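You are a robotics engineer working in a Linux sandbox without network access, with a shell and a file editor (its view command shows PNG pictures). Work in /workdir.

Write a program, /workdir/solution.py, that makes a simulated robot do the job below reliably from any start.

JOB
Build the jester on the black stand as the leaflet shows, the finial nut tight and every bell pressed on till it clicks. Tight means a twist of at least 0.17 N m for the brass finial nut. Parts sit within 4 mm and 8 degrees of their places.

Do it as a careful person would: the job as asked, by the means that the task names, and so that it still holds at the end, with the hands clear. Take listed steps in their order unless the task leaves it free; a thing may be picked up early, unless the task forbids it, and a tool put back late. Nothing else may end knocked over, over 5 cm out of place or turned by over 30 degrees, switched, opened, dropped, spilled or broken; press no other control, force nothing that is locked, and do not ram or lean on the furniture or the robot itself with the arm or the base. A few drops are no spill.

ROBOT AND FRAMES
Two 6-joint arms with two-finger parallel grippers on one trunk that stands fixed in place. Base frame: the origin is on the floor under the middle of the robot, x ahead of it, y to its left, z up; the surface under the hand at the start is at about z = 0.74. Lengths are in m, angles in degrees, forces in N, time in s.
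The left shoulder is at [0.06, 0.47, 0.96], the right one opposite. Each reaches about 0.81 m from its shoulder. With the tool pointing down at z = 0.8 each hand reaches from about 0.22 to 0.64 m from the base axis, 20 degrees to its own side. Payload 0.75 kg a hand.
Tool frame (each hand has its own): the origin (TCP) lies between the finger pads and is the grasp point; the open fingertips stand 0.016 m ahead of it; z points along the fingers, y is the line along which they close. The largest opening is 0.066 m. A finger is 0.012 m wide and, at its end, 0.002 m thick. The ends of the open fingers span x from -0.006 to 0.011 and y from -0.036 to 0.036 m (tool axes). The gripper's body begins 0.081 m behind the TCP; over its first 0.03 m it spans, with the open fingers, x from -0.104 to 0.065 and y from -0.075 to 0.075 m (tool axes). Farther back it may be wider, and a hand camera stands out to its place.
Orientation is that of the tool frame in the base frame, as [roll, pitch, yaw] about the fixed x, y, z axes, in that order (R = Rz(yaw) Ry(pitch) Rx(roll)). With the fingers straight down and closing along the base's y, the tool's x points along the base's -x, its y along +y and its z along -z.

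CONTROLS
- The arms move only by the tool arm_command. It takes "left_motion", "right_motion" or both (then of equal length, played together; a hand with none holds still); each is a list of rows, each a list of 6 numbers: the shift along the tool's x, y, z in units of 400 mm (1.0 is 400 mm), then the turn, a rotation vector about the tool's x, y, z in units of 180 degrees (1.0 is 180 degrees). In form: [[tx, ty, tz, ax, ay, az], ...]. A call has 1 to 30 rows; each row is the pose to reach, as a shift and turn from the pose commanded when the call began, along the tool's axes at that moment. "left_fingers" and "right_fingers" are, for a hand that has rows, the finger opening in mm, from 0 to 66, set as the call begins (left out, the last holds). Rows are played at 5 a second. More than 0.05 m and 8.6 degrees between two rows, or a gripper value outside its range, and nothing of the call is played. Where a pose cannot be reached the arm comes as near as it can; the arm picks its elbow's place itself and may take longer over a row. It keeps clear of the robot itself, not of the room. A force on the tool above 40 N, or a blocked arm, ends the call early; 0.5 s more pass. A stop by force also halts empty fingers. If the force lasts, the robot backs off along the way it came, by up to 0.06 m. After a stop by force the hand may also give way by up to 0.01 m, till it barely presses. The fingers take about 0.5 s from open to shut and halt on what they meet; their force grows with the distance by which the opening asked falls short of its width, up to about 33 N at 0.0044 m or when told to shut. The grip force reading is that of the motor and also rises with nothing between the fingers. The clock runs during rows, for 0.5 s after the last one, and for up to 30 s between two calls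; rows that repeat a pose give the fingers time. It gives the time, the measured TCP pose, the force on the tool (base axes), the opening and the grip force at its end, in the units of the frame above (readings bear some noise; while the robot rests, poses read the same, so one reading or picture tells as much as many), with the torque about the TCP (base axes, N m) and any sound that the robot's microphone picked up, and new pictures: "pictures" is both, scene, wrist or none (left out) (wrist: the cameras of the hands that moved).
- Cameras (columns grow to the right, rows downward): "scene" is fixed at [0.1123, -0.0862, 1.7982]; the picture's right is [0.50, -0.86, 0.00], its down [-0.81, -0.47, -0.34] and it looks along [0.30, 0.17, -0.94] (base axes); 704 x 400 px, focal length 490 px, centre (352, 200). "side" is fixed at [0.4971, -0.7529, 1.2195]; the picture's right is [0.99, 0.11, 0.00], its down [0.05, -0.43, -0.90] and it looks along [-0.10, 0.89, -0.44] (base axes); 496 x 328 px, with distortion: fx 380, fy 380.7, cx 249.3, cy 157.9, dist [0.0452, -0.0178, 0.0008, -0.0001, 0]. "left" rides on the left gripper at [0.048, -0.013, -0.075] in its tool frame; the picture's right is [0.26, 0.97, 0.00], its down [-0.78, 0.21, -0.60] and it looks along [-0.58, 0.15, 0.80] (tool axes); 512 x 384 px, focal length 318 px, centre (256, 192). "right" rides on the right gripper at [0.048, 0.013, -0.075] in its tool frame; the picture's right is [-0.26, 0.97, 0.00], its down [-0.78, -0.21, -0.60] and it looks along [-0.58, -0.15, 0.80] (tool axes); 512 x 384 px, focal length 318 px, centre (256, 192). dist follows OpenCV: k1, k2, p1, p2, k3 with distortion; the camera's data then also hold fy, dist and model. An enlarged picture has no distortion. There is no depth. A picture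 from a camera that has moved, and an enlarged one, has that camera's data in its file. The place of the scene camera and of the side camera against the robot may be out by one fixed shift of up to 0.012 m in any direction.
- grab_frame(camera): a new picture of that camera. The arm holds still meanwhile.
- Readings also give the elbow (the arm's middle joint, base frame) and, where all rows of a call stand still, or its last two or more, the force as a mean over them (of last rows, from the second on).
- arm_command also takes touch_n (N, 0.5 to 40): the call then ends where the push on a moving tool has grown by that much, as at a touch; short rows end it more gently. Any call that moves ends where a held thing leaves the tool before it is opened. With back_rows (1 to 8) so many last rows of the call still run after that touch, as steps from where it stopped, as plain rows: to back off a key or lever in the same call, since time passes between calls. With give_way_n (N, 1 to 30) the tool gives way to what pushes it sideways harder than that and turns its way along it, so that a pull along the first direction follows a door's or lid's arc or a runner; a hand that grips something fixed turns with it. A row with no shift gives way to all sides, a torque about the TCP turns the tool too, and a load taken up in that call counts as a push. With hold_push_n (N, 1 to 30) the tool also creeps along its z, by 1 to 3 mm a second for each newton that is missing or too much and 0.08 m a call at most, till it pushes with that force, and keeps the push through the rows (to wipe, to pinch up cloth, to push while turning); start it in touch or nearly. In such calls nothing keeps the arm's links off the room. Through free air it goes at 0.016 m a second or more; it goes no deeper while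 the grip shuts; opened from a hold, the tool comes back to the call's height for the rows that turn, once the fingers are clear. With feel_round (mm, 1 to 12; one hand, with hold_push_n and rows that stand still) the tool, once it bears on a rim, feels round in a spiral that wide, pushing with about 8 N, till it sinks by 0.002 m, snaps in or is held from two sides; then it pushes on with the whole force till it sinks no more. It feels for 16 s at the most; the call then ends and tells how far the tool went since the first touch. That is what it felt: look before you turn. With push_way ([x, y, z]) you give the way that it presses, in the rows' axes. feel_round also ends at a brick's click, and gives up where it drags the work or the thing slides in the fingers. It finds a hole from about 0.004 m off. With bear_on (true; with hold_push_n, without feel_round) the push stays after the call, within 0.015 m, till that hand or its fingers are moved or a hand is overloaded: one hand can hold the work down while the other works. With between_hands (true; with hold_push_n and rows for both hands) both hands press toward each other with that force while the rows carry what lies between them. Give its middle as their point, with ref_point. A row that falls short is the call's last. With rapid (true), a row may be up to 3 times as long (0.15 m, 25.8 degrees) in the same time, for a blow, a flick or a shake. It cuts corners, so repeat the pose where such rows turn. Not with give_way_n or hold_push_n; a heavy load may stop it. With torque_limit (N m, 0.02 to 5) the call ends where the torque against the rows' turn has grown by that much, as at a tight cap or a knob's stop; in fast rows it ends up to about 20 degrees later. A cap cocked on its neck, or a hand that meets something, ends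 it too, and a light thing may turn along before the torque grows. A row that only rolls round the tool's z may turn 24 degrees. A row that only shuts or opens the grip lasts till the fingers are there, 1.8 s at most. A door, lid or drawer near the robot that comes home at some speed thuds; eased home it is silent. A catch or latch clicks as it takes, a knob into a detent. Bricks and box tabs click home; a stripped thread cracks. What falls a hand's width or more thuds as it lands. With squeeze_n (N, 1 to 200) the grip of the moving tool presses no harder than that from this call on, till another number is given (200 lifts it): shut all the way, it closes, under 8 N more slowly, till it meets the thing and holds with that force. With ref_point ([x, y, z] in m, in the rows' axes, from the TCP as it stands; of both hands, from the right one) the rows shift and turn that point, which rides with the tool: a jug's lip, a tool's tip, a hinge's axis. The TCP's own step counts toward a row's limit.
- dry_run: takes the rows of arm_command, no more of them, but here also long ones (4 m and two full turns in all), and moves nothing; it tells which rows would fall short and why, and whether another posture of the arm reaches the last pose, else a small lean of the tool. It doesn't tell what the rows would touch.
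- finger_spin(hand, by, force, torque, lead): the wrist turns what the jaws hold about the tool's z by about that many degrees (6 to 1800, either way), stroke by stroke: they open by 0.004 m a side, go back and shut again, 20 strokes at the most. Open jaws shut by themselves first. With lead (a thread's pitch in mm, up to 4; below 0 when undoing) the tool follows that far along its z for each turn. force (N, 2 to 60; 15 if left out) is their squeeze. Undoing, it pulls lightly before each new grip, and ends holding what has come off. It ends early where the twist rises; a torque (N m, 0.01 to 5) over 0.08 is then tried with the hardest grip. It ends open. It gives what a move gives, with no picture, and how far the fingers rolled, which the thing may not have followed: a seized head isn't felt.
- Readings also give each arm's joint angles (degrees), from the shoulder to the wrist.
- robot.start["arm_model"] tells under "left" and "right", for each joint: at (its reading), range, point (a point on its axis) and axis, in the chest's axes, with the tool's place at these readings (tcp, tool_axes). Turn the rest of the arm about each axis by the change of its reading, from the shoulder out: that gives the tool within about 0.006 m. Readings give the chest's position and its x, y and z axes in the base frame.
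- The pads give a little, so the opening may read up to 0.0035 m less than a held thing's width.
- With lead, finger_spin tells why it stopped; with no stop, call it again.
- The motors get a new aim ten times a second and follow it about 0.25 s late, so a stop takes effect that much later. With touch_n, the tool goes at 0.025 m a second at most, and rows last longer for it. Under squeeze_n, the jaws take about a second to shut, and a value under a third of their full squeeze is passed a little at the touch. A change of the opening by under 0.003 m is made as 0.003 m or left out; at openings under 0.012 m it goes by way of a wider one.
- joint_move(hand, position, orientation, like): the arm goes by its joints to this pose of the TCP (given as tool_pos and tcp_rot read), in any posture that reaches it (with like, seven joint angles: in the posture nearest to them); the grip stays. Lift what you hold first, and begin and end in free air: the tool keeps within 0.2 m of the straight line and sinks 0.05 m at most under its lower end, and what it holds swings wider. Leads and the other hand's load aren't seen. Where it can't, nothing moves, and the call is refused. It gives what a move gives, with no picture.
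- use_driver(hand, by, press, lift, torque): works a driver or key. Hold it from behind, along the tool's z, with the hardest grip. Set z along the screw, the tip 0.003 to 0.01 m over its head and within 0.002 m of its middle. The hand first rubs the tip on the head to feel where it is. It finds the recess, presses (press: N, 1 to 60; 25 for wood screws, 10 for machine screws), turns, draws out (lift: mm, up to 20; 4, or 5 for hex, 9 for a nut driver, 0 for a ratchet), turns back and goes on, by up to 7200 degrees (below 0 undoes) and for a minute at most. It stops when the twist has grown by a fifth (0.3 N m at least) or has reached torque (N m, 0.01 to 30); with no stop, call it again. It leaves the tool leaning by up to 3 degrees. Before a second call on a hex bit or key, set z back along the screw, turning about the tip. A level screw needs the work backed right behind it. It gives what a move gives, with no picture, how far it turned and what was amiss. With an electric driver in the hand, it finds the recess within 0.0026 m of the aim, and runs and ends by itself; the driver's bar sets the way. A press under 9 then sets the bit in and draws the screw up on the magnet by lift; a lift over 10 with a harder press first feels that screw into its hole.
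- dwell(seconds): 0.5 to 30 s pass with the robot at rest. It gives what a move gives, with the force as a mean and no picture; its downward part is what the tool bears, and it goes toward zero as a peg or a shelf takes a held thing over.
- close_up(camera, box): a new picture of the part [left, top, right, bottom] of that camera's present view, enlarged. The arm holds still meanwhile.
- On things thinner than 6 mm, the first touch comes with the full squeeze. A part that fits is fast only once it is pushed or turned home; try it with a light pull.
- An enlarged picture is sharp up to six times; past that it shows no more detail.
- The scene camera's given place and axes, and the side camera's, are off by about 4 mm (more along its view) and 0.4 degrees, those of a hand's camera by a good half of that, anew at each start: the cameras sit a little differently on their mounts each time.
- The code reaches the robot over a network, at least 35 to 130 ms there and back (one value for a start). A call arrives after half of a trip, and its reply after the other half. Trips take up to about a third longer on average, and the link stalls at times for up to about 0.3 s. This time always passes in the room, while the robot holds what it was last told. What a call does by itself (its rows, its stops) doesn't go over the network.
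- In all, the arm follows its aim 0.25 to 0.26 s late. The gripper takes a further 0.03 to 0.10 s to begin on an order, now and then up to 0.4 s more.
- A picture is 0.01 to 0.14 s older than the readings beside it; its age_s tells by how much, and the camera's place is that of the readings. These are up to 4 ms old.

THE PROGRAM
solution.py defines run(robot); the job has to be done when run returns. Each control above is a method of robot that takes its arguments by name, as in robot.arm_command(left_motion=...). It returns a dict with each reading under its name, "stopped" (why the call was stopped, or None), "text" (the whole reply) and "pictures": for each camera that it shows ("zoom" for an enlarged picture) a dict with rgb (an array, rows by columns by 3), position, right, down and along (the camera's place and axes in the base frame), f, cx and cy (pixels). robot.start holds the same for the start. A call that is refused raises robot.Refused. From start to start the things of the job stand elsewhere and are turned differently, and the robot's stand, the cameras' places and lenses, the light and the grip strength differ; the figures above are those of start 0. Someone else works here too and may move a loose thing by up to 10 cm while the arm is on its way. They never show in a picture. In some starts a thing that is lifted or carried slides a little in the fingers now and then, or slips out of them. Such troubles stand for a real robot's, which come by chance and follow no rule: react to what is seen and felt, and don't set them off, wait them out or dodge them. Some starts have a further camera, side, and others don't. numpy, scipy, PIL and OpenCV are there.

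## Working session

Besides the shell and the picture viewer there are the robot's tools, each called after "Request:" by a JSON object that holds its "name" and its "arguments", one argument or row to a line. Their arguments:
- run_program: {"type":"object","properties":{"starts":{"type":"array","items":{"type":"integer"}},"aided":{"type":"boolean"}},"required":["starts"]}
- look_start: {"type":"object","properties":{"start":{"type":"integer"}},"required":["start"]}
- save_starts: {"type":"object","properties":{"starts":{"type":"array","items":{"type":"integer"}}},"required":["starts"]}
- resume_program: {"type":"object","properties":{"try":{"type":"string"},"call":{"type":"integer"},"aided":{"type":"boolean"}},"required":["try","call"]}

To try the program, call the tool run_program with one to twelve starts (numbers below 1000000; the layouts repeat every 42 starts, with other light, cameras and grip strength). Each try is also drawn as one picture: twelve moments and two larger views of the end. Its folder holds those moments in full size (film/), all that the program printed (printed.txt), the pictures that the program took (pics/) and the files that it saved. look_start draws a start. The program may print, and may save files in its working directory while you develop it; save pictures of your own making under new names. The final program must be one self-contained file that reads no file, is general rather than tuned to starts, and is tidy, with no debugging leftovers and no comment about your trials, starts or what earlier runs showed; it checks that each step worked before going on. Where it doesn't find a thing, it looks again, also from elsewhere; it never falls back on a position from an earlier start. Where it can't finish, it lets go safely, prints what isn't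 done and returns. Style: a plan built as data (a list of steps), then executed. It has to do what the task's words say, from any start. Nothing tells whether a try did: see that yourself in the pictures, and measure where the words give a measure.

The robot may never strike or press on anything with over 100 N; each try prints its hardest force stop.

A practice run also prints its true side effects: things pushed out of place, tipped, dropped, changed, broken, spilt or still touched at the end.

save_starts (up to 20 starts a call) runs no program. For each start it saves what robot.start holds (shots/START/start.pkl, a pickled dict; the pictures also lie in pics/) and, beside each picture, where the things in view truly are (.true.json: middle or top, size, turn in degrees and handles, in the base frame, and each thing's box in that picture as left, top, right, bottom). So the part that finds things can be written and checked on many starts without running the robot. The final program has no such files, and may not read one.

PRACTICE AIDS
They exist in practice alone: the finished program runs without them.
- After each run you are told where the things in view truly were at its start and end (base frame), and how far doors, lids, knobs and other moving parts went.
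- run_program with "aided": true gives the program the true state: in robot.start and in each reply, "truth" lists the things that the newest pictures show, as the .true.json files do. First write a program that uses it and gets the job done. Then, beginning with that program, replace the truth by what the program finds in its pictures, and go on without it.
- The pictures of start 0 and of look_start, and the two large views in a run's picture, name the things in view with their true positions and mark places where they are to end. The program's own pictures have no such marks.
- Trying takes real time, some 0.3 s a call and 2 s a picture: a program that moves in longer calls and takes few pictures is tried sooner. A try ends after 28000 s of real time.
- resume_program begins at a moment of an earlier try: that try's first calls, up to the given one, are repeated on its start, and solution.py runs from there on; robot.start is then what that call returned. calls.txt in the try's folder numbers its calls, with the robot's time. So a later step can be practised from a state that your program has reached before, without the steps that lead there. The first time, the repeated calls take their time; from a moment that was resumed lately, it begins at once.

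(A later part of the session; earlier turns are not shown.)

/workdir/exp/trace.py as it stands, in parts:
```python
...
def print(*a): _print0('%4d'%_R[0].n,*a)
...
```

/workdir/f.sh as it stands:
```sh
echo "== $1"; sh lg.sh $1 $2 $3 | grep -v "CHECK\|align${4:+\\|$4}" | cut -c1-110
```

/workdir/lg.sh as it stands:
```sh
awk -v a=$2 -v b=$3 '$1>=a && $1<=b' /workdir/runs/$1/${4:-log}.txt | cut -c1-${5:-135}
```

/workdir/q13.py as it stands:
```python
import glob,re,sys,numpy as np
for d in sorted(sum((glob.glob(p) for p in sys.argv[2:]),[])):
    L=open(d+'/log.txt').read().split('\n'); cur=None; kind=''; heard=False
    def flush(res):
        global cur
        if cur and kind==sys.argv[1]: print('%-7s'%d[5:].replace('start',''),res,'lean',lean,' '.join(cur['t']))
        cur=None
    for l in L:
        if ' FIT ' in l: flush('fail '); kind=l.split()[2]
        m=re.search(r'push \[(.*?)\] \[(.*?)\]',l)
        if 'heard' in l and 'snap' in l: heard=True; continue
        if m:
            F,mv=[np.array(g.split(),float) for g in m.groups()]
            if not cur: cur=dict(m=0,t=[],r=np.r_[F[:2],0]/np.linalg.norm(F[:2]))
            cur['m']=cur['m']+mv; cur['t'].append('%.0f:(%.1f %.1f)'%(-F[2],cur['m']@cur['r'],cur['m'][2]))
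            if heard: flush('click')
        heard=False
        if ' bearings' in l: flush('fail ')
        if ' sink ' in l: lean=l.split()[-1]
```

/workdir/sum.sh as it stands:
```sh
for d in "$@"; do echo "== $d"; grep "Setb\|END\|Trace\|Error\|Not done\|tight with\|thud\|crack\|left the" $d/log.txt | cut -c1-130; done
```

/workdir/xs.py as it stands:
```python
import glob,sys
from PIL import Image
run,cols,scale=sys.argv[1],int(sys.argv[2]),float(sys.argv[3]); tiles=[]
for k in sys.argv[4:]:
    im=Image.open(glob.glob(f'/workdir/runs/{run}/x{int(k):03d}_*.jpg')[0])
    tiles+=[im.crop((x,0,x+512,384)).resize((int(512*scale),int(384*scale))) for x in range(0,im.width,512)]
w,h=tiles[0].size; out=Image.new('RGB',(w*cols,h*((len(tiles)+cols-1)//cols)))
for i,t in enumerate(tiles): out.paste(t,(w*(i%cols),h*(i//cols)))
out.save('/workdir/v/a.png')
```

```bash
cd /workdir; cp -r src src_040; sh sum.sh runs/040* | cut -c1-170 | head -150
```

```text
== runs/040_start47
 326 Setback: the silver bell is not where it was
1011 The nut is tight with 0.24 N m
1749 Setback: the gold bell does not click
1837 END real 3447 cpu 292
== runs/040_start48
 872 The nut is tight with 0.26 N m
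1637 END real 3159 cpu 244
== runs/040_start51
 922 The nut is tight with 0.18 N m
1196 Setback: the fingers do not get round the green horn
1524 Setback: the gold bell does not click
1723 END real 3409 cpu 251
== runs/040_start55
1024 The nut is tight with 0.23 N m
1592 Setback: the gold bell does not click
1819 Setback: the gold bell does not click
1931 END real 3624 cpu 303
== runs/040_start56
 239 Setback: INJ dropped at tilt 70
 524 Setback: INJ dropped at tilt 70
 794 Setback: INJ dropped at tilt 70
1322 The nut is tight with 0.26 N m
1552 Setback: the green horn is not where it was
1760    >> 1760 stopped in row 4 (left hand): the held thing left the tool; the commanded pose is now the measured one
1760 Setback: the left arm was stopped: stopped in row 4 (left hand): the held thing left the tool; the commanded pose is now the 
1817 Setback: the red horn is not where it was
1884 Setback: the red horn is not where it was
1951 Setback: the red horn is not where it was
2012 Setback: the red horn is not where it was
2131 Setback: INJ dropped at tilt 70
2132    >> 2132 heard: thud
2421 Setback: the gold bell is not where it was
2553 Setback: no gold bell is in sight
2674 Setback: no gold bell is in sight
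2795 Setback: no gold bell is in sight
2916 Setback: no gold bell is in sight
3037 Setback: no gold bell is in sight
3158 Setback: no gold bell is in sight
3158 END real 5737 cpu 374
== runs/040_start57
 158 Setback: INJ dropped at tilt 70
 581 Setback: INJ dropped at tilt 70
 772 Setback: INJ dropped at tilt 70
1259 The nut is tight with 0.20 N m
1608    >> 1608 stopped in row 6 (right hand): the held thing left the tool; the commanded pose is now the measured one
1608 Setback: the right arm was stopped: stopped in row 6 (right hand): the held thing left the tool; the commanded pose is now th
1733 Setback: INJ dropped at tilt 70
1734    >> 1734 heard: thud
2094 Setback: no gold bell is in sight
2233 Setback: no gold bell is in sight
2353 Setback: no gold bell is in sight
2473 Setback: no gold bell is in sight
2593 Setback: no gold bell is in sight
2713 Setback: no gold bell is in sight
2833 Setback: no gold bell is in sight
2953 Setback: no gold bell is in sight
3073 Setback: no gold bell is in sight
3193 Setback: no gold bell is in sight
3313 Setback: no gold bell is in sight
3433 Setback: no gold bell is in sight
3439 Not done: press the gold bells on the horns
3439 END real 5562 cpu 347
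== runs/040_start58
 227 Setback: INJ dropped at tilt 70
 507 Setback: the silver bell is not where it was
 652 Setback: INJ dropped at tilt 70
 907 Setback: INJ dropped at tilt 70
1362 The nut is tight with 0.28 N m
1705 Setback: the fingers do not get round the red horn
1744 Setback: the fingers do not get round the red horn
1918 Setback: INJ dropped at tilt 70
2224 END real 3948 cpu 353
== runs/040_start59
1141 Setback: the nut does not get tight
1239 The nut is tight with 0.27 N m
1726 Setback: the gold bell is not made out in the fingers
2008 Setback: the gold bell does not click
2068 Setback: the fingers do not get round the gold bell
2144 Setback: the gold bell does not click
2235 Setback: the gold bell does not click
2371 Setback: the gold bell does not click
2461 Setback: the gold bell does not click
2558 Setback: the green horn has moved
2698 Setback: the gold bell does not click
2787 Setback: the gold bell does not click
2893 Setback: the gold bell does not click
3028 Setback: the gold bell does not click
3132 END real 5750 cpu 467
== runs/040_start60
 168 Setback: INJ dropped at tilt 70
 580 Setback: INJ dropped at tilt 70
 625 Setback: the head is not where it was
 697 Setback: the head is not where it was
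 768 Setback: the head is not where it was
 844 Setback: the head has moved
 861 Setback: the head has moved
 894 Setback: the head is not where it was
 967 Setback: the head is not where it was
1020 Setback: the head is not where it was
1169 Setback: the head is not where it was
1242 Setback: the head is not where it was
1362 Setback: no head is in sight
1368 Not done: put the head on the post
1368 Not done: put the crown on the post
1368 Not done: set the nut on the thread
1368 Not done: screw the nut tight
1368 Not done: stand the horns in the crown
1368 Not done: press the gold bells on the horns
1368 END real 2086 cpu 256
== runs/040_start61
 113 Setback: the ruff has moved
 126 Setback: the ruff is not where it was
1089 The nut is tight with 0.29 N m
1763 END real 3242 cpu 259
== runs/040_start84
1094 The nut is tight with 0.22 N m
1581 Setback: the gold bell does not click
1923 Setback: the gold bell does not click
2160 Setback: the gold bell does not click
2261 END real 4277 cpu 320
== runs/040_start86
1105 The nut is tight with 0.29 N m
1378 Setback: the fingers missed the red horn
1394 Setback: the red horn is not where it was
1450 Setback: neither hand can get hold of the red horn
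1464 Setback: neither hand can get hold of the red horn
1476 Setback: neither hand can get hold of the red horn
1489 Setback: neither hand can get hold of the red horn
1501 Setback: neither hand can get hold of the red horn
1513 Setback: neither hand can get hold of the red horn
1525 Setback: neither hand can get hold of the red horn
1537 Setback: neither hand can get hold of the red horn
1549 Setback: neither hand can get hold of the red horn
1562 Setback: neither hand can get hold of the red horn
1569 Not done: stand the horns in the crown
1569 Not done: press the gold bells on the horns
1569 END real 3131 cpu 199
```

```bash
cd /workdir && python3 q13.py gold 'runs/040*' 2>&1 | cut -c1-200 | tail -90
```

```text
040_47  click lean 45 7:(-1.3 -1.5) 10:(-2.5 -2.4) 13:(-2.5 -5.3) 16:(-2.4 -8.9)
040_47  click lean 15 7:(-3.1 -2.4) 10:(-4.2 -3.2) 13:(-3.3 -2.8) 16:(-4.5 -8.4)
040_47  fail  lean 30 7:(0.2 -0.5) 10:(-0.5 -2.0) 13:(-0.5 -6.4)
040_47  click lean 30 7:(-0.4 -1.4) 10:(-0.3 -2.4) 13:(-1.3 -4.4)
040_47  fail  lean 11 7:(-0.5 -1.2) 10:(-0.3 -2.9) 13:(-0.0 -4.2) 16:(0.2 -6.0) 19:(-1.2 -15.6)
040_47  click lean 10 7:(0.4 -0.3) 10:(0.4 -0.3) 13:(-0.4 -0.6) 16:(-0.6 -3.2) 19:(-1.2 -17.0)
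040_48  click lean 17 7:(-0.2 0.1) 10:(-0.3 -0.1) 13:(-0.8 -1.0) 16:(-1.1 -3.4)
040_48  click lean 36 7:(-1.1 -1.3) 10:(-1.8 -1.5) 13:(-2.4 -2.2)
040_48  click lean 23 7:(0.4 -0.4) 10:(-0.3 -0.7) 13:(-1.7 -2.4)
040_48  click lean 25 7:(-1.0 -0.7) 10:(-0.3 -2.2)
040_51  click lean 52 7:(-0.3 -0.7) 10:(-0.8 -1.1) 13:(-1.4 -1.5) 16:(-0.4 -6.8)
040_51  fail  lean 32 7:(-0.6 -0.6) 10:(-1.0 -1.4) 13:(-1.4 -2.6) 16:(-2.4 -8.9)
040_51  fail  lean 32 7:(-1.4 -1.6) 10:(-1.2 -2.0)
040_51  click lean 32 7:(-1.0 -1.3) 10:(-0.9 -2.9)
040_51  click lean 31 7:(0.5 -0.6) 10:(-1.3 -2.1)
040_51  click lean 17 7:(-0.1 -1.0) 10:(0.1 -1.3) 13:(0.4 -3.0) 16:(-0.7 -7.7)
040_55  click lean 17 7:(-0.6 -1.8) 10:(-1.0 -4.7)
040_55  fail  lean 36 7:(0.1 -0.8) 10:(-0.6 -1.3) 13:(0.7 -3.0) 16:(4.7 -16.2)
040_55  click lean 42 7:(-0.0 -2.2) 10:(-0.8 -3.0) 13:(0.3 -5.9)
040_55  click lean 21 7:(-0.3 -0.9) 10:(-0.2 -1.3) 13:(-1.1 -3.0)
040_55  fail  lean 39 7:(-0.8 -0.6) 10:(-0.8 -1.9) 13:(-0.7 -2.5) 16:(-1.9 -6.3)
040_55  fail  lean 39 7:(-0.2 -1.4) 10:(-0.8 -2.4) 13:(-1.0 -3.8) 16:(-2.2 -6.4)
040_55  fail  lean 25 7:(0.2 -0.9) 10:(0.2 -1.2) 13:(-0.1 -2.9) 16:(-0.5 -7.4)
040_55  click lean 31 7:(-0.0 -1.3) 10:(0.3 -1.7) 13:(-0.5 -3.7)
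040_56  fail  lean 23 7:(-1.7 -1.7) 10:(-2.8 -3.4) 13:(-2.8 -4.0) 16:(-3.5 -9.8)
040_56  click lean 23 7:(-1.6 -1.9) 10:(-3.3 -3.1) 13:(-2.8 -3.0) 16:(-1.4 -13.2)
040_56  click lean 30 7:(0.4 -0.8) 10:(-0.5 -1.5) 13:(-0.6 -3.4)
040_56  click lean 24 7:(-1.0 -1.6) 10:(-1.1 -2.3)
040_57  click lean 38 7:(-0.4 0.0) 10:(-1.0 -1.3)
040_57  click lean 22 7:(-0.4 -1.0) 10:(-2.2 -2.8)
040_57  click lean 14 7:(-1.0 -1.6) 10:(-1.8 -2.1) 13:(-2.0 -2.9) 16:(-1.8 -5.4)
040_58  click lean 13 7:(-0.3 -0.4) 10:(0.6 -0.2) 13:(0.7 -1.7)
040_58  click lean 14 7:(-0.9 -0.5) 10:(-1.6 -1.1) 13:(-1.9 -2.4)
040_58  click lean 48 7:(-0.8 -0.9) 10:(-0.3 -2.7)
040_58  click lean 10 7:(0.3 -0.4) 10:(0.3 -0.5) 13:(0.7 -2.0)
040_59  fail  lean 38 7:(0.3 -0.5) 10:(-2.4 -2.3) 13:(-2.5 -4.0) 16:(1.8 -15.2)
040_59  click lean 38 7:(-1.1 -0.9) 10:(-2.4 -2.1) 13:(-3.2 -2.8) 16:(-3.7 -10.7)
040_59  click lean 29 7:(-0.0 -0.8) 10:(-0.7 -2.3)
040_59  click lean 24 7:(-0.4 -0.8) 10:(-2.8 -3.2)
040_59  fail  lean 53 7:(0.3 -0.8) 10:(0.5 -1.8) 13:(0.2 -2.5) 16:(0.0 -5.4) 19:(0.8 -15.6)
040_59  fail  lean 41 7:(-0.4 -1.1) 10:(-0.4 -1.9) 13:(-1.6 -4.9) 16:(-1.9 -10.2)
040_59  fail  lean 18 7:(0.1 -0.8) 10:(-0.5 -1.3) 13:(0.4 -2.6) 16:(0.8 -4.2) 19:(-0.7 -16.3)
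040_59  fail  lean 33 7:(0.2 -0.3) 10:(-0.2 -1.6) 13:(-0.6 -4.5)
040_59  fail  lean 40 7:(0.1 -1.0) 10:(0.5 -2.0) 13:(-0.6 -4.8)
040_59  fail  lean 44 7:(-0.3 -0.8) 10:(-0.5 -2.1) 13:(-0.7 -4.7)
040_59  fail  lean 34 7:(-1.3 -2.0) 10:(-0.9 -2.9) 13:(-2.2 -5.5) 16:(-1.1 -9.9)
040_59  fail  lean 9 7:(-0.1 -1.0) 10:(0.9 -2.5) 13:(0.6 -4.3) 16:(0.2 -8.3)
040_59  fail  lean 34 7:(0.2 -0.5) 10:(0.4 -0.8) 13:(-0.5 -1.8) 16:(-0.9 -7.0)
040_59  fail  lean 34 7:(-0.8 -2.8) 10:(-0.3 -4.3)
040_59  fail  lean 46 7:(-1.0 -1.2) 10:(-0.1 -2.0) 13:(0.2 -2.2) 16:(-0.4 -3.0)
040_59  fail  lean 18 7:(-0.2 -1.2) 10:(-0.3 -1.8) 13:(-1.0 -3.1) 16:(-0.5 -5.1) 19:(-0.4 -18.7)
040_59  fail  lean 33 7:(-1.6 -2.0) 10:(-0.5 -3.9) 13:(-1.2 -6.4)
040_59  fail  lean 33 7:(-0.0 -0.4) 10:(-0.2 -0.7) 13:(-0.8 -3.1) 16:(-1.2 -6.6)
040_59  fail  lean 32 7:(-0.1 -1.0) 10:(0.9 -1.2) 13:(-1.9 -3.6) 16:(-0.4 -6.9)
040_59  fail  lean 32 7:(-0.6 -2.0) 10:(-0.8 -3.8)
040_59  fail  lean 44 7:(0.4 -0.8) 10:(0.3 -1.1) 13:(0.5 -2.0) 16:(-0.4 -6.8)
040_59  click lean 55 7:(-0.5 -1.0) 10:(-1.0 -1.2) 13:(-0.8 -2.4)
040_61  click lean 45 7:(-1.7 -1.7) 10:(-2.2 -3.0) 13:(-0.3 -9.7)
040_61  click lean 23 7:(-0.4 -0.5) 10:(-0.8 -0.7) 13:(-1.5 -5.4)
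040_61  click lean 17 7:(-0.2 -0.5) 10:(-0.4 -1.2) 13:(-1.0 -4.7)
040_61  fail  lean 29 7:(1.3 0.6) 10:(0.9 0.2) 13:(0.5 -3.5) 16:(0.9 -6.3)
040_61  click lean 29 7:(0.4 -1.0) 10:(-0.5 -2.2) 13:(-0.9 -3.0) 16:(2.1 -11.7)
040_84  fail  lean 21 7:(0.6 -0.4) 10:(0.3 -1.3) 13:(3.3 -2.0) 16:(1.0 -6.8)
040_84  click lean 21 7:(0.9 -0.2) 10:(0.6 -1.7)
040_84  click lean 22 7:(-0.7 -1.1) 10:(-1.2 -1.4) 13:(-1.4 -2.7)
040_84  click lean 14 7:(0.0 -0.8) 10:(-0.2 -1.9)
040_84  fail  lean 10 7:(-0.1 -0.6) 10:(0.1 -0.7) 13:(0.3 -0.7) 16:(-0.9 -1.4) 19:(-1.3 -3.3) 17:(-2.5 -15.8)
040_84  fail  lean 33 7:(-0.2 -0.7) 10:(0.1 -2.1) 13:(-1.0 -3.3) 16:(-3.3 -7.8)
040_84  fail  lean 34 7:(-0.1 -0.5) 10:(-0.2 -1.1) 13:(-1.3 -1.8) 16:(-2.3 -4.6) 19:(-4.1 -15.2)
040_84  click lean 9 7:(-1.2 -1.5) 10:(-1.2 -1.9) 13:(-1.3 -2.1) 16:(-1.8 -2.4) 19:(-2.2 -4.5) 17:(-2.0 -15.7)
```

```bash
cd /workdir && sh f.sh 040_start59 1925 2150 'align\|follow_host\|sight_host\|take_bearings' | cut -c1-130
```

```text
== 040_start59
1950    inspect gold bell 0.34 [366.2 106.1 755.8] moved 31.1 tilt 89 #315
1958   take left gold bell cost 4.0 w 17/27 lean 36 tilt 0 [-0.1 0.0 11.4]
1963    close_on gold bell 0.41 [-0.1 -0.2 -0.1 0.1 -0.1 0.3] #318
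1967    shut w 15.5 [-0.2 0.0 -0.3]
1970    grip1 0.56 [1.4 0.1 -1.5 -10.8 -1.9 -7.1] w 15.5 #319
1979    grip1 0.54 [0.2 0.0 -0.3 -0.5 -0.0 -0.5] w 15.5 #320
1985    grip2 0.50 [0.1 0.0 0.1 -0.1 0.6 -0.3] w 15.5 #321
1985    bearings [-0.7 1.3 17.4] slip 1 vantages 1
1990    sink [-0.3 0.2 9.5] -> [-1.5 -0.4 1.4] True F [0.9 -1.6 5.1] lean 53
1991    grip1 0.53 [0.1 -0.0 -0.3 -0.2 -0.4 -0.0] w 15.5 #324
1993    grip2 0.49 [0.0 -0.0 -0.0 0.0 0.2 -0.0] w 15.5 #325
1993    bearings [-0.0 -0.4 1.5] slip 0 vantages 1
1994     push [1.9 -2.4 -7.0] [-0.1 -0.4 -0.8] F [3.3 2.4 13.7]
1995     push [2.7 -3.5 -10.0] [0.6 0.2 -1.0] F [2.6 3.2 16.5]
1996    grip1 0.51 [-0.2 -0.0 -0.2 0.5 1.0 -0.8] w 15.5 #328
1997     push [3.5 -4.5 -13.0] [-0.5 -0.1 -0.7] F [0.8 3.4 17.7]
1998    grip1 0.49 [-0.1 0.0 -0.3 -0.2 1.2 -0.6] w 15.5 #329
1999     push [4.3 -5.5 -16.0] [-0.7 -0.3 -2.9] F [-0.4 4.0 18.3]
2000    grip1 0.47 [-1.2 0.1 -1.7 -0.2 1.7 -0.8] w 15.5 #330
2001     push [5.1 -6.6 -19.0] [1.2 0.0 -10.2] F [3.2 0.2 16.9]
2002    grip1 0.23 [-2.0 -0.9 -18.0 16.3 -146.0 8.2] w 12.9 #331
2002   is_fast
2006    grip1 0.29 [-4.4 -0.3 -2.2 -0.2 -12.9 -3.2] w 12.5 #332
2008    bearings [-2.5 7.1 23.1] slip 111 vantages 1
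2008 Setback: the gold bell does not click
2008   free_hands
2013    grip1 0.28 [-3.3 -1.3 -0.1 1.7 -9.4 6.8] w 12.5 #336
2013   set_down
2024 FIT gold bell t 3618 real 3875
2044    inspect gold bell 0.35 [372.0 -119.6 757.3] moved 16.0 tilt 73 #337
2055   take left gold bell cost 0.5 w 17/27 lean 50 tilt 0 [0.3 0.0 10.6]
2061    close_on gold bell 0.34 [0.6 -0.7 0.0 -0.1 -0.1 -0.8] #340
2068 Setback: the fingers do not get round the gold bell
2068   free_hands
2072 FIT gold bell t 3711 real 3938
2083    inspect gold bell 0.39 [372.1 -119.4 757.5] moved 0.3 tilt 72 #341
2094   take left gold bell cost 1.8 w 17/27 lean 35 tilt 0 [0.1 0.0 11.2]
2100    close_on gold bell 0.35 [0.0 -0.7 0.1 -0.3 -0.4 -1.6] #344
2108    shut w 15.5 [-0.1 0.0 -0.4]
2111    grip1 0.46 [0.5 0.0 -0.3 8.1 0.9 10.4] w 15.5 #345
2116    grip1 0.52 [0.0 -0.0 -0.0 0.3 -0.1 0.5] w 15.5 #346
2122    grip2 0.54 [-0.0 0.0 0.1 0.3 0.6 -0.0] w 15.5 #347
2122    bearings [-0.3 -0.2 17.7] slip 1 vantages 1
2124    sink [0.0 0.4 8.5] -> [0.1 -0.9 2.2] True F [0.2 -0.9 4.4] lean 41
2125    grip1 0.50 [0.1 -0.0 -0.2 -0.1 -0.2 0.4] w 15.5 #350
2127    grip2 0.50 [0.0 0.0 0.0 -0.0 0.6 -0.4] w 15.5 #351
2127    bearings [-0.1 -0.4 1.5] slip 1 vantages 1
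2128     push [1.8 -2.5 -7.0] [-0.2 0.3 -1.1] F [0.8 0.6 12.9]
2129     push [2.5 -3.6 -10.0] [0.0 0.1 -0.8] F [1.0 1.3 16.8]
2130    grip1 0.52 [-0.1 0.0 -0.2 0.0 1.5 0.2] w 15.5 #354
2131     push [3.3 -4.6 -13.0] [-1.5 0.3 -3.0] F [1.1 0.8 18.7]
2132    grip1 0.52 [-0.6 -0.1 -2.1 0.6 0.3 0.0] w 15.5 #355
2133     push [4.0 -5.7 -16.0] [0.1 0.5 -5.3] F [1.3 1.8 20.2]
2134    grip1 0.47 [-1.1 0.0 -4.5 -1.8 6.0 -4.1] w 15.2 #356
2136    grip1 0.54 [-1.4 -0.1 0.9 3.0 -5.7 6.2] w 15.2 #357
2138    grip2 0.54 [-0.1 0.1 0.2 -0.1 -0.8 -1.3] w 15.2 #358
2138    bearings [0.7 -3.9 7.4] slip 2 vantages 1
2138   is_fast
2142    grip1 0.51 [0.3 -0.1 0.2 -0.2 4.7 -1.9] w 15.2 #361
2144    grip2 0.50 [-0.1 0.0 0.1 -0.0 -0.6 0.4] w 15.2 #362
2144    bearings [2.1 -1.5 22.7] slip 6 vantages 1
2144 Setback: the gold bell does not click
2144   free_hands
2149    grip1 0.54 [0.0 0.0 0.1 -0.4 0.5 -1.0] w 15.2 #365
2149   set_down
```

```bash
cd /workdir && python3 q13.py silver 'runs/040*' 2>&1 | cut -c1-150; sh f.sh 040_start59 2150 3132 'align\|follow_host\|sight_host\|take_bearings\|grip\|close_on\|shut\|free_h\|set_down\|is_fast\|FIT' | cut -c1-100 | grep -v "bearings \[.* [12][0-9]\.[0-9]\]" | head -150
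```

```text
040_47  click lean 52 7:(-0.6 -1.5) 10:(0.2 -3.6) 13:(-0.6 -4.9) 16:(-1.1 -6.7)
040_47  click lean 26 7:(0.5 -6.0) 10:(1.0 -8.0) 13:(1.0 -9.7)
040_47  click lean 24 7:(0.1 -1.4) 10:(0.0 -2.9) 13:(-0.3 -4.2) 16:(0.1 -6.0)
040_47  click lean 9 7:(-0.4 -2.9) 10:(0.0 -4.9) 13:(0.2 -6.7)
040_48  click lean 22 7:(0.1 -0.9) 10:(0.3 -1.7) 13:(0.1 -4.1) 16:(0.0 -6.7)
040_48  click lean 7 7:(0.2 -2.4) 10:(-0.4 -5.0)
040_48  click lean 15 7:(0.1 -1.5) 10:(-0.2 -3.0)
040_48  click lean 15 7:(-1.7 -2.8) 10:(-1.1 -6.1)
040_51  click lean 32 7:(0.2 -1.8) 10:(0.3 -3.5) 13:(0.3 -5.1)
040_51  click lean 24 7:(0.7 -1.3) 10:(0.9 -2.7) 13:(0.6 -4.3)
040_51  click lean 22 7:(0.0 -0.9) 10:(0.1 -3.4)
040_51  click lean 23 7:(-0.6 -1.1) 10:(-0.7 -2.8) 13:(-1.1 -4.5) 16:(-0.8 -6.4)
040_55  click lean 22 7:(0.1 -1.1) 10:(0.2 -1.3) 13:(-0.0 -4.0)
040_55  fail  lean 9 7:(-0.8 -4.1) 10:(0.0 -7.6) 13:(-0.3 -10.4)
040_55  click lean 9 7:(-0.9 -2.4) 10:(-0.4 -5.7)
040_55  fail  lean 15 7:(0.2 -1.5) 10:(0.6 -2.1) 13:(0.3 -3.4) 16:(-0.0 -3.8) 19:(0.2 -4.4) 17:(-0.2 -6.3)
040_55  click lean 15 7:(0.0 -1.8) 10:(0.8 -3.9) 13:(0.7 -5.4)
040_55  click lean 24 7:(-0.4 -3.0) 10:(-0.5 -4.0) 13:(-0.5 -5.2) 16:(-1.0 -7.0)
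040_56  click lean 28 7:(-0.0 -1.9) 10:(-0.2 -2.4) 13:(-0.4 -3.3) 16:(-0.4 -3.7) 19:(-0.4 -5.9)
040_56  click lean 14 7:(0.7 -2.3) 10:(0.8 -4.8) 13:(1.2 -6.8)
040_56  click lean 23 7:(0.1 -1.2) 10:(0.5 -3.3)
040_56  click lean 50 7:(0.3 -1.6) 10:(0.8 -3.1) 13:(1.1 -4.4) 16:(1.0 -6.2) 19:(1.3 -8.8)
040_57  click lean 15 7:(0.4 -2.3) 10:(0.3 -3.5) 13:(0.4 -4.5) 16:(0.4 -5.3) 19:(0.3 -7.2)
040_57  click lean 18 7:(-0.1 -1.6) 10:(0.0 -2.6) 13:(-0.3 -3.6) 16:(-0.3 -4.7) 19:(-0.2 -6.3) 17:(-0.4 -10.4)
040_57  click lean 21 7:(0.1 -1.3) 10:(0.4 -3.3) 13:(0.1 -6.0)
040_57  click lean 17 7:(-0.4 -2.8) 10:(0.1 -5.8)
040_58  click lean 32 7:(0.5 -1.0) 10:(0.9 -2.4) 13:(0.5 -3.7)
040_58  fail  lean 19 7:(0.1 -2.7) 10:(-0.1 -3.7) 13:(0.0 -4.5) 16:(0.1 -5.0) 19:(0.1 -5.3) 17:(0.0 -6.8)
040_58  click lean 19 7:(0.1 -2.4) 10:(0.2 -3.6) 13:(0.2 -3.6) 16:(0.4 -3.8) 19:(0.6 -4.1) 22:(0.2 -5.1)
040_58  click lean 12 7:(0.7 -3.3) 10:(0.8 -6.5) 13:(0.2 -8.4)
040_58  click lean 50 7:(0.1 -1.0) 10:(0.5 -2.7) 13:(0.5 -4.5) 16:(0.2 -6.9)
040_59  click lean 24 7:(0.0 -0.6) 10:(0.3 -1.5) 13:(0.4 -2.0) 16:(0.2 -3.2) 19:(0.0 -9.0)
040_59  click lean 52 7:(0.1 -2.7) 10:(-0.3 -4.0) 13:(-0.3 -5.0)
040_59  click lean 24 7:(0.0 -1.4) 10:(0.3 -3.4) 13:(0.0 -5.4)
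040_59  click lean 15 7:(0.1 -1.4) 10:(0.5 -3.4) 13:(0.8 -5.5)
040_60  click lean 38 7:(0.8 -3.0) 10:(0.5 -3.9) 13:(0.6 -4.4) 16:(0.6 -5.7)
040_60  click lean 31 7:(0.2 -3.5) 10:(-0.1 -4.3) 13:(0.1 -5.4) 16:(0.3 -7.2)
040_60  click lean 8 7:(-0.3 -3.0) 10:(-0.6 -5.6)
040_60  click lean 35 7:(-0.6 -2.0) 10:(-1.1 -4.6)
040_61  click lean 27 7:(0.0 -1.7) 10:(0.0 -3.4) 13:(-0.2 -3.7) 16:(-0.1 -7.1)
040_61  click lean 6 7:(0.1 -4.4) 10:(-0.1 -5.8) 13:(-0.6 -7.7)
040_61  click lean 14 7:(0.2 -0.8) 10:(0.1 -3.3)
040_61  click lean 14 7:(-0.4 -1.4) 10:(-0.2 -4.3)
040_84  click lean 46 7:(-0.3 -1.0) 10:(0.0 -2.4) 13:(0.0 -3.8) 16:(-0.5 -5.1)
040_84  click lean 11 7:(0.6 -3.9) 10:(0.8 -5.0) 13:(1.0 -6.3) 16:(1.3 -7.3) 19:(0.8 -8.9)
040_84  click lean 8 7:(-0.2 -1.4) 10:(-0.1 -4.3)
040_84  click lean 9 7:(-0.8 -2.8) 10:(-0.7 -5.8)
040_86  click lean 38 7:(0.6 -2.5) 10:(0.6 -3.9) 13:(0.4 -5.1)
040_86  click lean 31 7:(-0.3 -1.5) 10:(-0.3 -3.3) 13:(-0.6 -4.8)
040_86  click lean 23 7:(0.3 -1.6) 10:(0.2 -3.5) 13:(0.2 -4.7) 16:(0.1 -6.9)
040_86  click lean 31 7:(0.3 -1.0) 10:(0.7 -3.6)
== 040_start59
2171    inspect gold bell 0.48 [373.6 -56.3 759.9] moved 2.6 tilt 1 #366
2182   take left gold bell cost 0.2 w 17/27 lean 16 tilt 0 [0.2 -0.3 10.2]
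2213    sink [-0.4 0.6 8.9] -> [0.4 -0.3 1.3] True F [1.5 -0.8 6.2] lean 18
2216    bearings [0.0 -0.4 1.2] slip 1 vantages 1
2217     push [1.7 -2.5 -7.0] [-0.2 -0.2 -0.8] F [2.4 0.1 16.5]
2218     push [2.4 -3.6 -10.0] [-0.1 0.6 -0.5] F [1.9 0.9 19.0]
2220     push [3.1 -4.7 -13.0] [0.3 -0.9 -1.3] F [1.8 1.5 20.3]
2222     push [3.9 -5.8 -16.0] [-0.1 -0.5 -1.6] F [0.6 2.6 21.9]
2224     push [4.6 -6.9 -19.0] [-1.8 0.5 -12.1] F [1.4 1.9 16.7]
2235 Setback: the gold bell does not click
2269    inspect gold bell 0.48 [380.0 -120.0 760.3] moved 17.2 tilt 0 #392
2280   take left gold bell cost 1.1 w 17/27 lean 30 tilt 0 [-0.1 -0.2 11.0]
2308    sink [-0.1 -0.0 9.3] -> [0.4 -1.1 1.1] True F [0.0 1.3 7.2] lean 33
2311    bearings [-0.2 -0.5 1.4] slip 3 vantages 1
2312     push [1.7 -2.5 -7.0] [-0.7 -0.7 -0.3] F [-2.9 3.8 9.9]
2313     push [2.4 -3.6 -10.0] [0.8 1.0 -1.3] F [-2.2 4.1 15.6]
2315     push [3.1 -4.7 -13.0] [-1.3 -0.4 -2.9] F [0.7 2.0 18.4]
2320    bearings [0.8 -1.1 6.9] slip 2 vantages 1
2329    sink [0.2 0.2 9.0] -> [0.4 -1.2 1.6] True F [0.6 0.4 5.0] lean 40
2332    bearings [0.0 -0.3 1.3] slip 3 vantages 1
2333     push [1.7 -2.5 -7.0] [0.1 0.0 -1.0] F [-0.2 2.1 11.5]
2334     push [2.4 -3.6 -10.0] [-0.6 -0.9 -1.0] F [-0.1 2.2 16.2]
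2336     push [3.1 -4.6 -13.0] [-0.5 1.0 -2.8] F [0.2 2.4 18.4]
2341    bearings [0.3 -1.7 6.4] slip 8 vantages 1
2353    sink [-0.5 0.3 6.9] -> [0.5 -0.4 1.4] True F [0.3 -0.7 3.8] lean 44
2356    bearings [0.2 -0.2 1.4] slip 6 vantages 1
2357     push [1.7 -2.6 -7.0] [0.1 0.4 -0.8] F [0.2 1.3 12.7]
2358     push [2.4 -3.7 -10.0] [-0.3 0.1 -1.3] F [0.9 1.4 16.5]
2360     push [3.1 -4.8 -13.0] [-0.1 0.1 -2.6] F [0.6 2.2 17.9]
2365    bearings [1.0 0.2 7.6] slip 10 vantages 1
2371 Setback: the gold bell does not click
2399    inspect gold bell 0.53 [373.3 -56.8 760.5] moved 1.0 tilt 0 #442
2410   take left gold bell cost 1.1 w 17/27 lean 30 tilt 0 [0.1 -0.1 11.0]
2437    sink [0.4 -0.0 8.9] -> [-0.0 0.2 1.3] True F [0.2 -1.1 5.2] lean 34
2440    bearings [-0.0 -0.3 1.5] slip 0 vantages 1
2441     push [1.8 -2.5 -7.0] [-0.2 1.4 -2.0] F [0.7 1.1 14.0]
2442     push [2.5 -3.5 -10.0] [-0.1 -0.5 -0.9] F [0.5 0.8 17.6]
2444     push [3.3 -4.6 -13.0] [-0.7 1.1 -2.6] F [0.4 1.6 18.4]
2446     push [4.0 -5.7 -16.0] [0.3 -1.2 -4.4] F [0.3 2.0 21.1]
2451    bearings [0.3 -0.3 1.3] slip 3 vantages 1
2455    bearings [-1.0 -0.1 8.1] slip 2 vantages 1
2461 Setback: the gold bell does not click
2488    inspect gold bell 0.45 [374.5 -55.0 759.9] moved 3.2 tilt 1 #471
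2499   take left gold bell cost 0.0 w 17/27 lean 8 tilt 1 [-0.1 -0.2 9.6]
2528    sink [0.2 0.1 8.4] -> [-0.3 -0.3 0.4] True F [-4.3 3.7 3.7] lean 9
2531    bearings [-0.1 0.0 0.5] slip 2 vantages 1
2532     push [1.7 -2.5 -7.0] [-0.5 -0.2 -1.0] F [2.0 -0.1 16.5]
2533     push [2.4 -3.6 -10.0] [1.0 -0.5 -1.5] F [1.9 0.2 18.2]
2535     push [3.1 -4.7 -13.0] [-0.5 0.0 -1.8] F [0.7 2.3 20.1]
2537     push [3.8 -5.8 -16.0] [-0.4 0.2 -4.0] F [2.1 0.8 23.1]
2542    bearings [-0.4 1.8 1.6] slip 6 vantages 1
2546    bearings [-0.9 2.0 7.0] slip 5 vantages 1
2555    sink [-0.3 -0.0 8.4] -> [-0.8 -0.6 0.7] True F [1.4 -0.1 3.8] lean 12
2558 Setback: the green horn has moved
2583    inspect gold bell 0.49 [373.8 -54.2 760.9] moved 1.1 tilt 0 #504
2594   take left gold bell cost 1.1 w 17/27 lean 30 tilt 0 [0.1 -0.2 11.0]
2626    sink [0.2 0.0 8.9] -> [-0.1 -1.1 1.4] True F [0.9 -1.4 4.9] lean 34
2629    bearings [-0.3 -0.3 1.4] slip 3 vantages 1
2630     push [1.7 -2.5 -7.0] [-0.6 -0.6 -0.5] F [-1.9 3.2 9.6]
2631     push [2.4 -3.6 -10.0] [0.5 0.1 -0.3] F [0.1 3.0 16.1]
2633     push [3.1 -4.6 -13.0] [-1.3 0.1 -1.0] F [-2.8 4.9 16.3]
2635     push [3.8 -5.7 -16.0] [-0.2 0.4 -5.2] F [0.6 2.8 18.7]
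2640    bearings [-0.2 0.3 2.8] slip 7 vantages 1
2641     push [1.6 -2.5 -7.0] [-1.4 -0.0 -2.8] F [-0.3 1.9 7.6]
2642     push [2.3 -3.6 -10.0] [1.4 0.3 -1.5] F [1.0 1.4 16.3]
2647    bearings [-1.6 1.9 8.0] slip 11 vantages 1
2674    sink [-1.0 -1.0 7.5] -> [-0.2 -0.4 1.7] True F [-0.5 -0.3 3.9] lean 46
2677    bearings [-0.0 -0.2 1.4] slip 1 vantages 1
2678     push [1.6 -2.6 -7.0] [0.2 1.3 -1.2] F [-0.0 -0.1 12.3]
2679     push [2.2 -3.7 -10.0] [-0.3 -1.3 -0.8] F [-0.5 0.5 16.4]
2681     push [2.9 -4.8 -13.0] [0.1 -0.2 -0.2] F [-1.6 4.2 15.7]
2683     push [3.6 -5.9 -16.0] [-0.5 0.4 -0.8] F [-1.7 4.4 18.2]
2688    bearings [-0.6 0.5 1.7] slip 4 vantages 1
2692    bearings [-2.2 2.6 4.7] slip 3 vantages 1
2698 Setback: the gold bell does not click
2724    inspect gold bell 0.45 [373.0 -55.2 760.3] moved 2.4 tilt 1 #557
2735   take left gold bell cost 0.2 w 17/27 lean 16 tilt 0 [-0.0 -0.3 10.2]
2765    sink [-0.1 0.3 8.0] -> [0.3 -0.3 1.3] True F [0.7 -1.4 3.6] lean 18
2768    bearings [0.2 -0.3 1.2] slip 2 vantages 1
2769     push [1.6 -2.6 -7.0] [-0.6 -0.1 -1.2] F [2.1 -0.0 14.6]
2770     push [2.3 -3.6 -10.0] [0.4 0.3 -0.6] F [1.6 0.6 18.7]
2772     push [3.0 -4.7 -13.0] [-1.3 -0.0 -1.3] F [1.4 1.2 19.7]
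2774     push [3.7 -5.8 -16.0] [0.8 0.0 -2.0] F [1.0 2.3 22.1]
2776     push [4.4 -6.9 -19.0] [-2.3 -1.6 -13.6] F [1.5 0.2 15.2]
2787 Setback: the gold bell does not click
2820    inspect gold bell 0.48 [377.2 -118.2 760.3] moved 15.2 tilt 1 #583
2831   take left gold bell cost 1.1 w 17/27 lean 30 tilt 0 [-0.2 0.0 11.0]
2864    sink [0.1 -0.4 9.9] -> [-0.1 -0.4 1.4] True F [0.2 -0.4 5.3] lean 33
2867    bearings [-0.1 -0.4 1.5] slip 1 vantages 1
2868     push [1.9 -2.4 -7.0] [0.0 2.1 -2.0] F [-0.9 2.5 13.5]
2869     push [2.7 -3.5 -10.0] [0.0 -1.5 -1.9] F [0.6 1.1 17.3]
2871     push [3.5 -4.5 -13.0] [-0.6 0.4 -2.5] F [0.4 2.4 18.2]
2876    bearings [-0.1 -0.2 1.2] slip 5 vantages 1
2877     push [1.8 -2.5 -7.0] [0.1 0.1 -0.4] F [-0.2 1.9 12.4]
2878     push [2.6 -3.5 -10.0] [-0.0 0.2 -0.3] F [-0.2 1.4 16.1]
2880     push [3.4 -4.6 -13.0] [-1.3 -0.2 -2.4] F [0.2 1.5 17.7]
2882     push [4.2 -5.6 -16.0] [-0.1 0.5 -3.5] F [1.0 2.3 21.9]
2893 Setback: the gold bell does not click
2919    inspect gold bell 0.45 [373.2 -56.0 760.1] moved 3.0 tilt 0 #614
2931   take left gold bell cost 1.1 w 17/27 lean 30 tilt 0 [-0.2 -0.1 11.0]
2962    sink [-0.0 0.6 9.3] -> [-0.1 -0.6 2.0] True F [1.3 -0.9 4.7] lean 32
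2965    bearings [-0.1 -0.3 1.6] slip 1 vantages 1
2966     push [1.8 -2.5 -7.0] [-0.1 -0.0 -1.0] F [0.1 1.5 11.5]
2967     push [2.6 -3.5 -10.0] [0.5 -0.8 -0.2] F [0.5 1.6 18.0]
2969     push [2.8 -3.8 -13.0] [-1.7 2.2 -2.4] F [-3.0 5.5 16.8]
2971     push [4.1 -5.6 -16.0] [0.4 -1.6 -3.3] F [0.2 2.5 22.6]
2976    bearings [-0.2 -0.1 1.5] slip 8 vantages 1
2977     push [1.8 -2.5 -7.0] [0.8 1.3 -2.0] F [1.0 0.6 14.1]
2978     push [2.5 -3.5 -10.0] [-0.2 0.1 -1.8] F [0.9 1.2 17.2]
3004    sink [0.3 0.1 8.9] -> [-0.3 -0.6 1.7] True F [1.4 -0.7 4.5] lean 44
3007    bearings [0.2 -0.3 1.4] slip 1 vantages 1
3008     push [1.9 -2.4 -7.0] [-0.0 -0.5 -0.8] F [0.5 2.1 12.6]
3009     push [2.7 -3.4 -10.0] [-0.4 -0.2 -0.3] F [-0.5 3.4 15.1]
3011     push [3.5 -4.5 -13.0] [-0.0 -0.3 -0.9] F [-0.2 3.4 18.6]
3013     push [4.3 -5.5 -16.0] [-0.3 1.0 -4.8] F [-0.4 3.6 18.5]
3018    bearings [0.8 -0.7 1.2] slip 1 vantages 1
3022    bearings [-1.7 1.8 4.9] slip 3 vantages 1
3028 Setback: the gold bell does not click
3071    inspect gold bell 0.40 [359.5 -50.2 758.0] moved 17.0 tilt 73 #667
3080   take right gold bell cost 4.0 w 17/27 lean 22 tilt 9 [-0.1 0.0 11.4]
3112    sink [1.0 0.1 9.7] -> [0.5 -0.4 1.5] True F [2.7 3.7 4.9] lean 55
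3115    bearings [0.5 -0.4 1.4] slip 2 vantages 1
3116     push [1.7 -2.6 -7.0] [-0.8 0.1 -1.0] F [2.4 10.6 13.2]
3117     push [2.5 -3.6 -10.0] [-0.7 0.1 -0.2] F [1.3 12.1 16.8]
3119    >> 3119 heard: snap
3119     push [3.2 -4.7 -13.0] [-0.6 -0.6 -1.2] F [1.7 16.0 20.8]
3123 Done: press the gold bells on the horns
3132 END real 5750 cpu 467
```

```bash
cd /workdir && cat > q18.py <<'EOF'
import glob,re,sys
for r in sorted(glob.glob('runs/03[6-9]*')+glob.glob('runs/040*')):
    L=open(r+'/log.txt').read()
    parts=re.split(r'\n *\d+ FIT ',L)[1:]
    n=0;bad=[]
    for p in parts:
        if 'bell' in p[:12] and 'Setback' not in p.split('Done:')[0]:
            n+=1
            if 'snap' not in p or 'INJ deaf' in p: bad.append(p.split('\n')[1][:5]+('inj' if 'INJ' in p else ''))
    if bad: print(r,n,bad)
    globals()['N']=globals().get('N',0)+n
print(N)
EOF
python3 q18.py; grep -h "heard" runs/03[6-9]*/log.txt runs/040*/log.txt | sed 's/.*heard//' | sort | uniq -c | sort -rn | head
```

```text
runs/039_start45 8 [' 239 inj', ' 458 inj']
runs/039_start46 8 [' 446 inj', '1746 inj']
runs/039_start47 3 [' 414 inj']
runs/039_start49 8 [' 366 inj', '1648 ']
runs/039_start53 8 [' 571 ', '2007 inj']
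runs/039_start54 8 [' 438 inj', '1802 inj']
384
    382 : snap
      5 : thud
```

```bash
cd /workdir && python3 xs.py 040_start59 4 0.6 350 351 355 356 357 358 361 362
```

```text
(no output)
```

View /workdir/v/a.png

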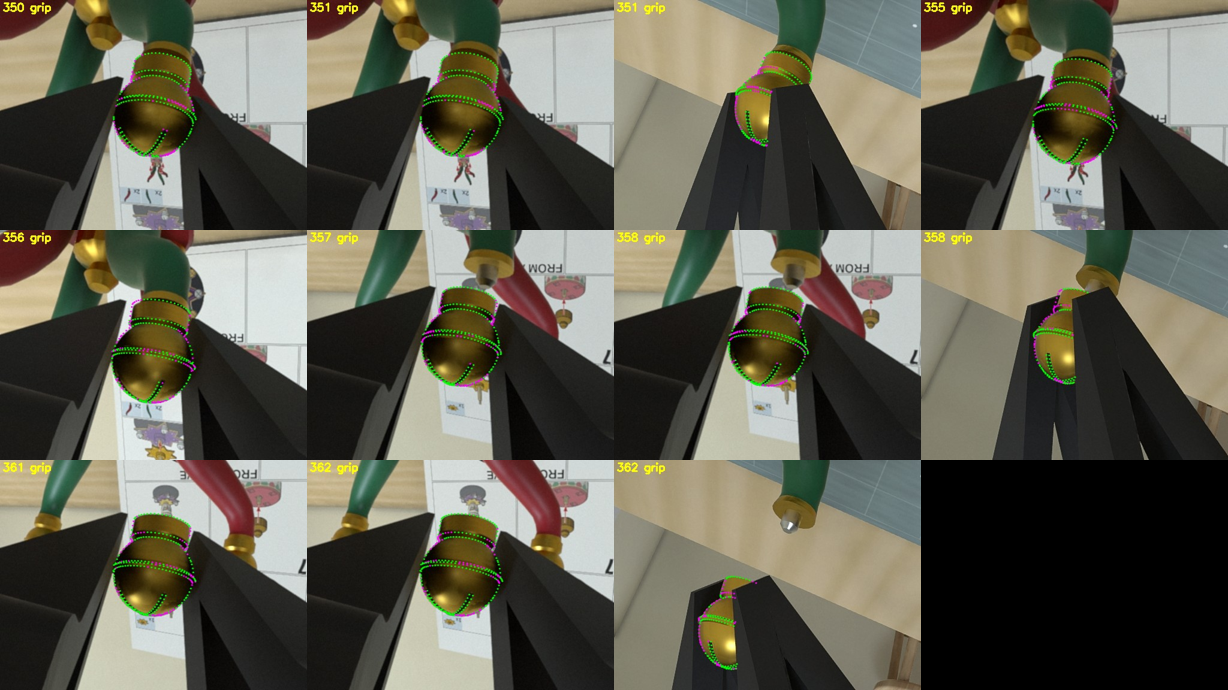

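```bash
cd /workdir && sh f.sh 039_start49 1670 1740 'align\|follow_host\|sight_host\|grip' | cut -c1-110 | tail -22; sh f.sh 039_start53 595 660 'align\|follow_host\|sight_host\|grip' | cut -c1-110 | head -40; grep -n "heard" exp/dev0.py
```

```text
== 039_start49
1670    shut w 15.5 [0.3 0.0 0.3]
1684    take_bearings red horn 0.48 [0.5 -0.1 -1.3 0.0 -0.0 -0.2] #343
1684    take_bearings red horn 0.51 [0.4 0.1 -1.5 0.6 -0.4 -1.2] #344
1684    bearings [-0.4 -0.1 18.9] slip 1 vantages 1
1686    sink [-0.1 -0.2 9.4] -> [-0.1 -0.5 1.2] True F [2.0 -1.0 4.1] lean 18
1689    take_bearings red horn 0.49 [-0.2 0.1 -0.1 0.0 0.0 0.5] #347
1689    take_bearings red horn 0.51 [-0.2 0.3 -0.2 0.5 -0.4 -0.2] #348
1689    bearings [0.2 -0.4 1.2] slip 1 vantages 1
1690     push [1.8 -2.5 -7.0] [0.3 0.7 -0.9] F [0.2 0.6 14.0]
1691     push [2.6 -3.5 -10.0] [0.4 -0.7 -0.9] F [0.6 1.1 17.6]
1693     push [3.3 -4.6 -13.0] [0.3 0.4 -1.8] F [-1.5 3.5 18.6]
1695     push [4.1 -5.6 -16.0] [-0.4 1.1 -4.0] F [0.7 1.6 21.6]
1697     push [4.9 -6.7 -19.0] [-1.1 -0.8 -14.6] F [3.4 -1.9 11.3]
1698   is_fast
1702    take_bearings red horn 0.08 [1.2 -0.3 0.7 0.0 0.0 0.5] #354
1702    take_bearings red horn 0.44 [-0.8 3.3 3.6 3.9 -1.1 2.6] #355
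1702    bearings [0.5 -0.1 0.3] slip 17 vantages 1
1704     press 7 [-0.5 2.9 -0.0] F [-2.4 0.9 7.9]
1708 Done: press the gold bells on the horns
1708   free_hands
1716 END real 3276 cpu 315
== 039_start53
 606    take_bearings ruff 0.04 [0.8 -1.7 -1.6 -0.0 0.0 -0.3] #145
 606    take_bearings ruff 0.59 [-3.2 -3.5 7.2 1.3 7.2 -4.0] #146
 606    bearings [0.1 -0.0 0.2] slip 7 vantages 1
 613     press 6 [-1.4 1.6 1.8] F [0.1 -1.4 -0.5]
 614     press 11 [-3.1 4.9 -2.6] F [2.8 -3.2 2.2]
 614    sink [-2.3 1.3 3.3] -> [-3.1 4.9 -2.6] True F [2.8 -3.2 2.2] lean 15
 617    take_bearings ruff 0.24 [-0.6 -0.9 0.1 0.0 -0.0 0.2] #149
 617    take_bearings ruff 0.61 [-2.1 0.7 0.5 -1.0 -3.8 -3.9] #150
 617    bearings [0.2 0.1 0.2] slip 3 vantages 1
 618     push [1.1 -0.1 -7.0] [0.1 0.3 -0.1] F [-0.3 -1.6 1.6]
 619     push [1.6 -0.2 -10.0] [-0.2 1.2 -1.6] F [1.6 -3.5 3.0]
 621     push [2.1 -0.2 -13.0] [-0.4 0.8 -6.0] F [3.0 -6.6 5.9]
 623     push [2.6 -0.3 -16.0] [-0.1 -2.8 -5.1] F [3.6 -10.6 9.1]
 625     push [3.1 -0.3 -19.0] [0.0 -0.8 -2.7] F [3.3 -11.2 11.4]
 627     push [6.8 -0.3 -17.0] [0.1 0.1 -0.7] F [1.6 -7.5 9.8]
 632    take_bearings ruff 0.48 [-0.3 1.3 -0.4 -0.0 -0.0 0.4] #158
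 632    take_bearings ruff 0.62 [-0.6 1.2 -1.7 0.8 1.4 0.1] #159
 632    bearings [0.1 0.0 0.1] slip 8 vantages 1
 633     push [1.2 -0.1 -7.0] [-0.0 -0.2 0.1] F [-0.9 -0.2 -0.5]
 634     push [1.7 -0.2 -10.0] [-0.0 0.8 -0.8] F [1.0 -0.9 0.9]
 636     push [2.2 -0.2 -13.0] [-0.1 2.4 -3.4] F [1.0 -1.8 3.5]
 638     push [2.7 -0.2 -16.0] [-0.5 -1.9 -7.6] F [3.5 -8.8 7.5]
 640     push [3.2 -0.3 -19.0] [0.1 -1.4 -3.7] F [3.0 -11.0 10.3]
 642     push [3.8 -0.3 -22.0] [0.4 0.2 -1.1] F [0.7 -9.6 12.1]
 644     push [7.4 -0.3 -20.0] [0.2 -0.0 -0.6] F [0.3 -7.1 11.8]
 649    take_bearings ruff 0.28 [0.7 0.6 1.6 -0.0 0.0 -1.0] #168
 649    take_bearings ruff 0.61 [-0.0 0.1 1.0 0.4 2.4 0.9] #169
 649    bearings [0.1 -0.1 0.2] slip 11 vantages 1
 649   is_fast
 653    take_bearings ruff 0.53 [-0.3 1.2 -1.2 -0.0 0.0 -0.6] #172
 653    take_bearings ruff 0.53 [-0.3 1.1 -0.6 -0.7 -0.3 -0.6] #173
 653    bearings [0.1 -0.2 0.5] slip 9 vantages 1
 655     press 7 [-0.6 1.4 0.3] F [-0.7 1.0 -2.4]
 659 Done: press the silver bells on the ruff
 659 FIT frill t 1099 real 1265
14:                if re.search('heard|sound|click|thud|crack|stopped|left the|slip',l,re.I): print('   >>',s.n,l[:200])
```

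```bash
cd /workdir && sh f.sh 039_start53 520 606 'align\|follow_host\|sight_host\|grip' | cut -c1-110 | head -50; cat exp/dev0.py | sed -n 1,25p | cut -c1-200; sed -n '1695,1703p' runs/039_start49/calls.txt | cut -c1-200
```

```text
== 039_start53
 534   take left silver bell cost 1.1 w 19/29 lean 53 tilt 0 [0.4 0.0 11.5]
 540    close_on silver bell 0.35 [2.2 -0.7 -0.1 -0.0 0.0 -1.3] #137
 548 Setback: the fingers missed the silver bell
 548   free_hands
 554 FIT silver bell t 938 real 1047
 571    inspect silver bell 0.53 [412.9 94.4 803.0] moved 13.3 tilt 0 #138
 579   take left silver bell cost 0.0 w 19/29 lean 7 tilt 0 [0.2 0.1 10.1]
 584    close_on silver bell 0.56 [0.3 0.1 0.0 0.1 -0.2 0.1] #141
 590    shut w 17.4 [0.8 -0.0 1.1]
 606    take_bearings ruff 0.04 [0.8 -1.7 -1.6 -0.0 0.0 -0.3] #145
 606    take_bearings ruff 0.59 [-3.2 -3.5 7.2 1.3 7.2 -4.0] #146
 606    bearings [0.1 -0.0 0.2] slip 7 vantages 1
import re,pickle,builtins,time,os,traceback
from PIL import Image
np.set_printoptions(linewidth=200,suppress=True,precision=2)
_lf=open('log.txt','w')
def print(*a): builtins.print(*a,file=_lf,flush=True)
def fmt(T): return np.r_[origin(T)/MM,Rotation.from_matrix(T[:3,:3]).as_euler('xyz',degrees=True)]
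U6=np.array([MM]*3+[DEG]*3)
class Spy:
    def __init__(s,r): s.r=r; s.n=0; s.truth=[]; s.start=r.start; s.Refused=r.Refused
    def __getattr__(s,k):
        def f(**a):
            s.n+=1; o=getattr(s.r,k)(**a); s.truth=o.get('truth') or s.truth
            for l in o['text'].split('\n'):
                if re.search('heard|sound|click|thud|crack|stopped|left the|slip',l,re.I): print('   >>',s.n,l[:200])
            return o
        return f
_k=[0]
def show(name,pics,bodies,others=()):
    ims=[]
    for pic in pics:
        im=np.clip(pic.rgb,0,255).astype(np.uint8).copy()
        for i,(sh,po) in enumerate(bodies):
            e=Edges(pic,sh,po,list(others)+[b for j,b in enumerate(bodies) if j!=i],1.2*MM)
            b,m=e.pulls(np.zeros(len(e.uv)),0.25*MM)
            for (u,v),w in zip(e.uv,b): cv2.circle(im,(int(u*16),int(v*16)),14,(0,255,0) if w>.3 else (255,0,255),-1,cv2.LINE_AA,4)
1695 3114.9 s arm_command
1696 3115.0 s close_up
1697 3116.8 s arm_command
1698 3116.9 s close_up
1699 3119.7 s arm_command
1700 3119.8 s close_up
1701 3120.4 s close_up
1702 3120.5 s close_up
1703 3123.1 s arm_command
```

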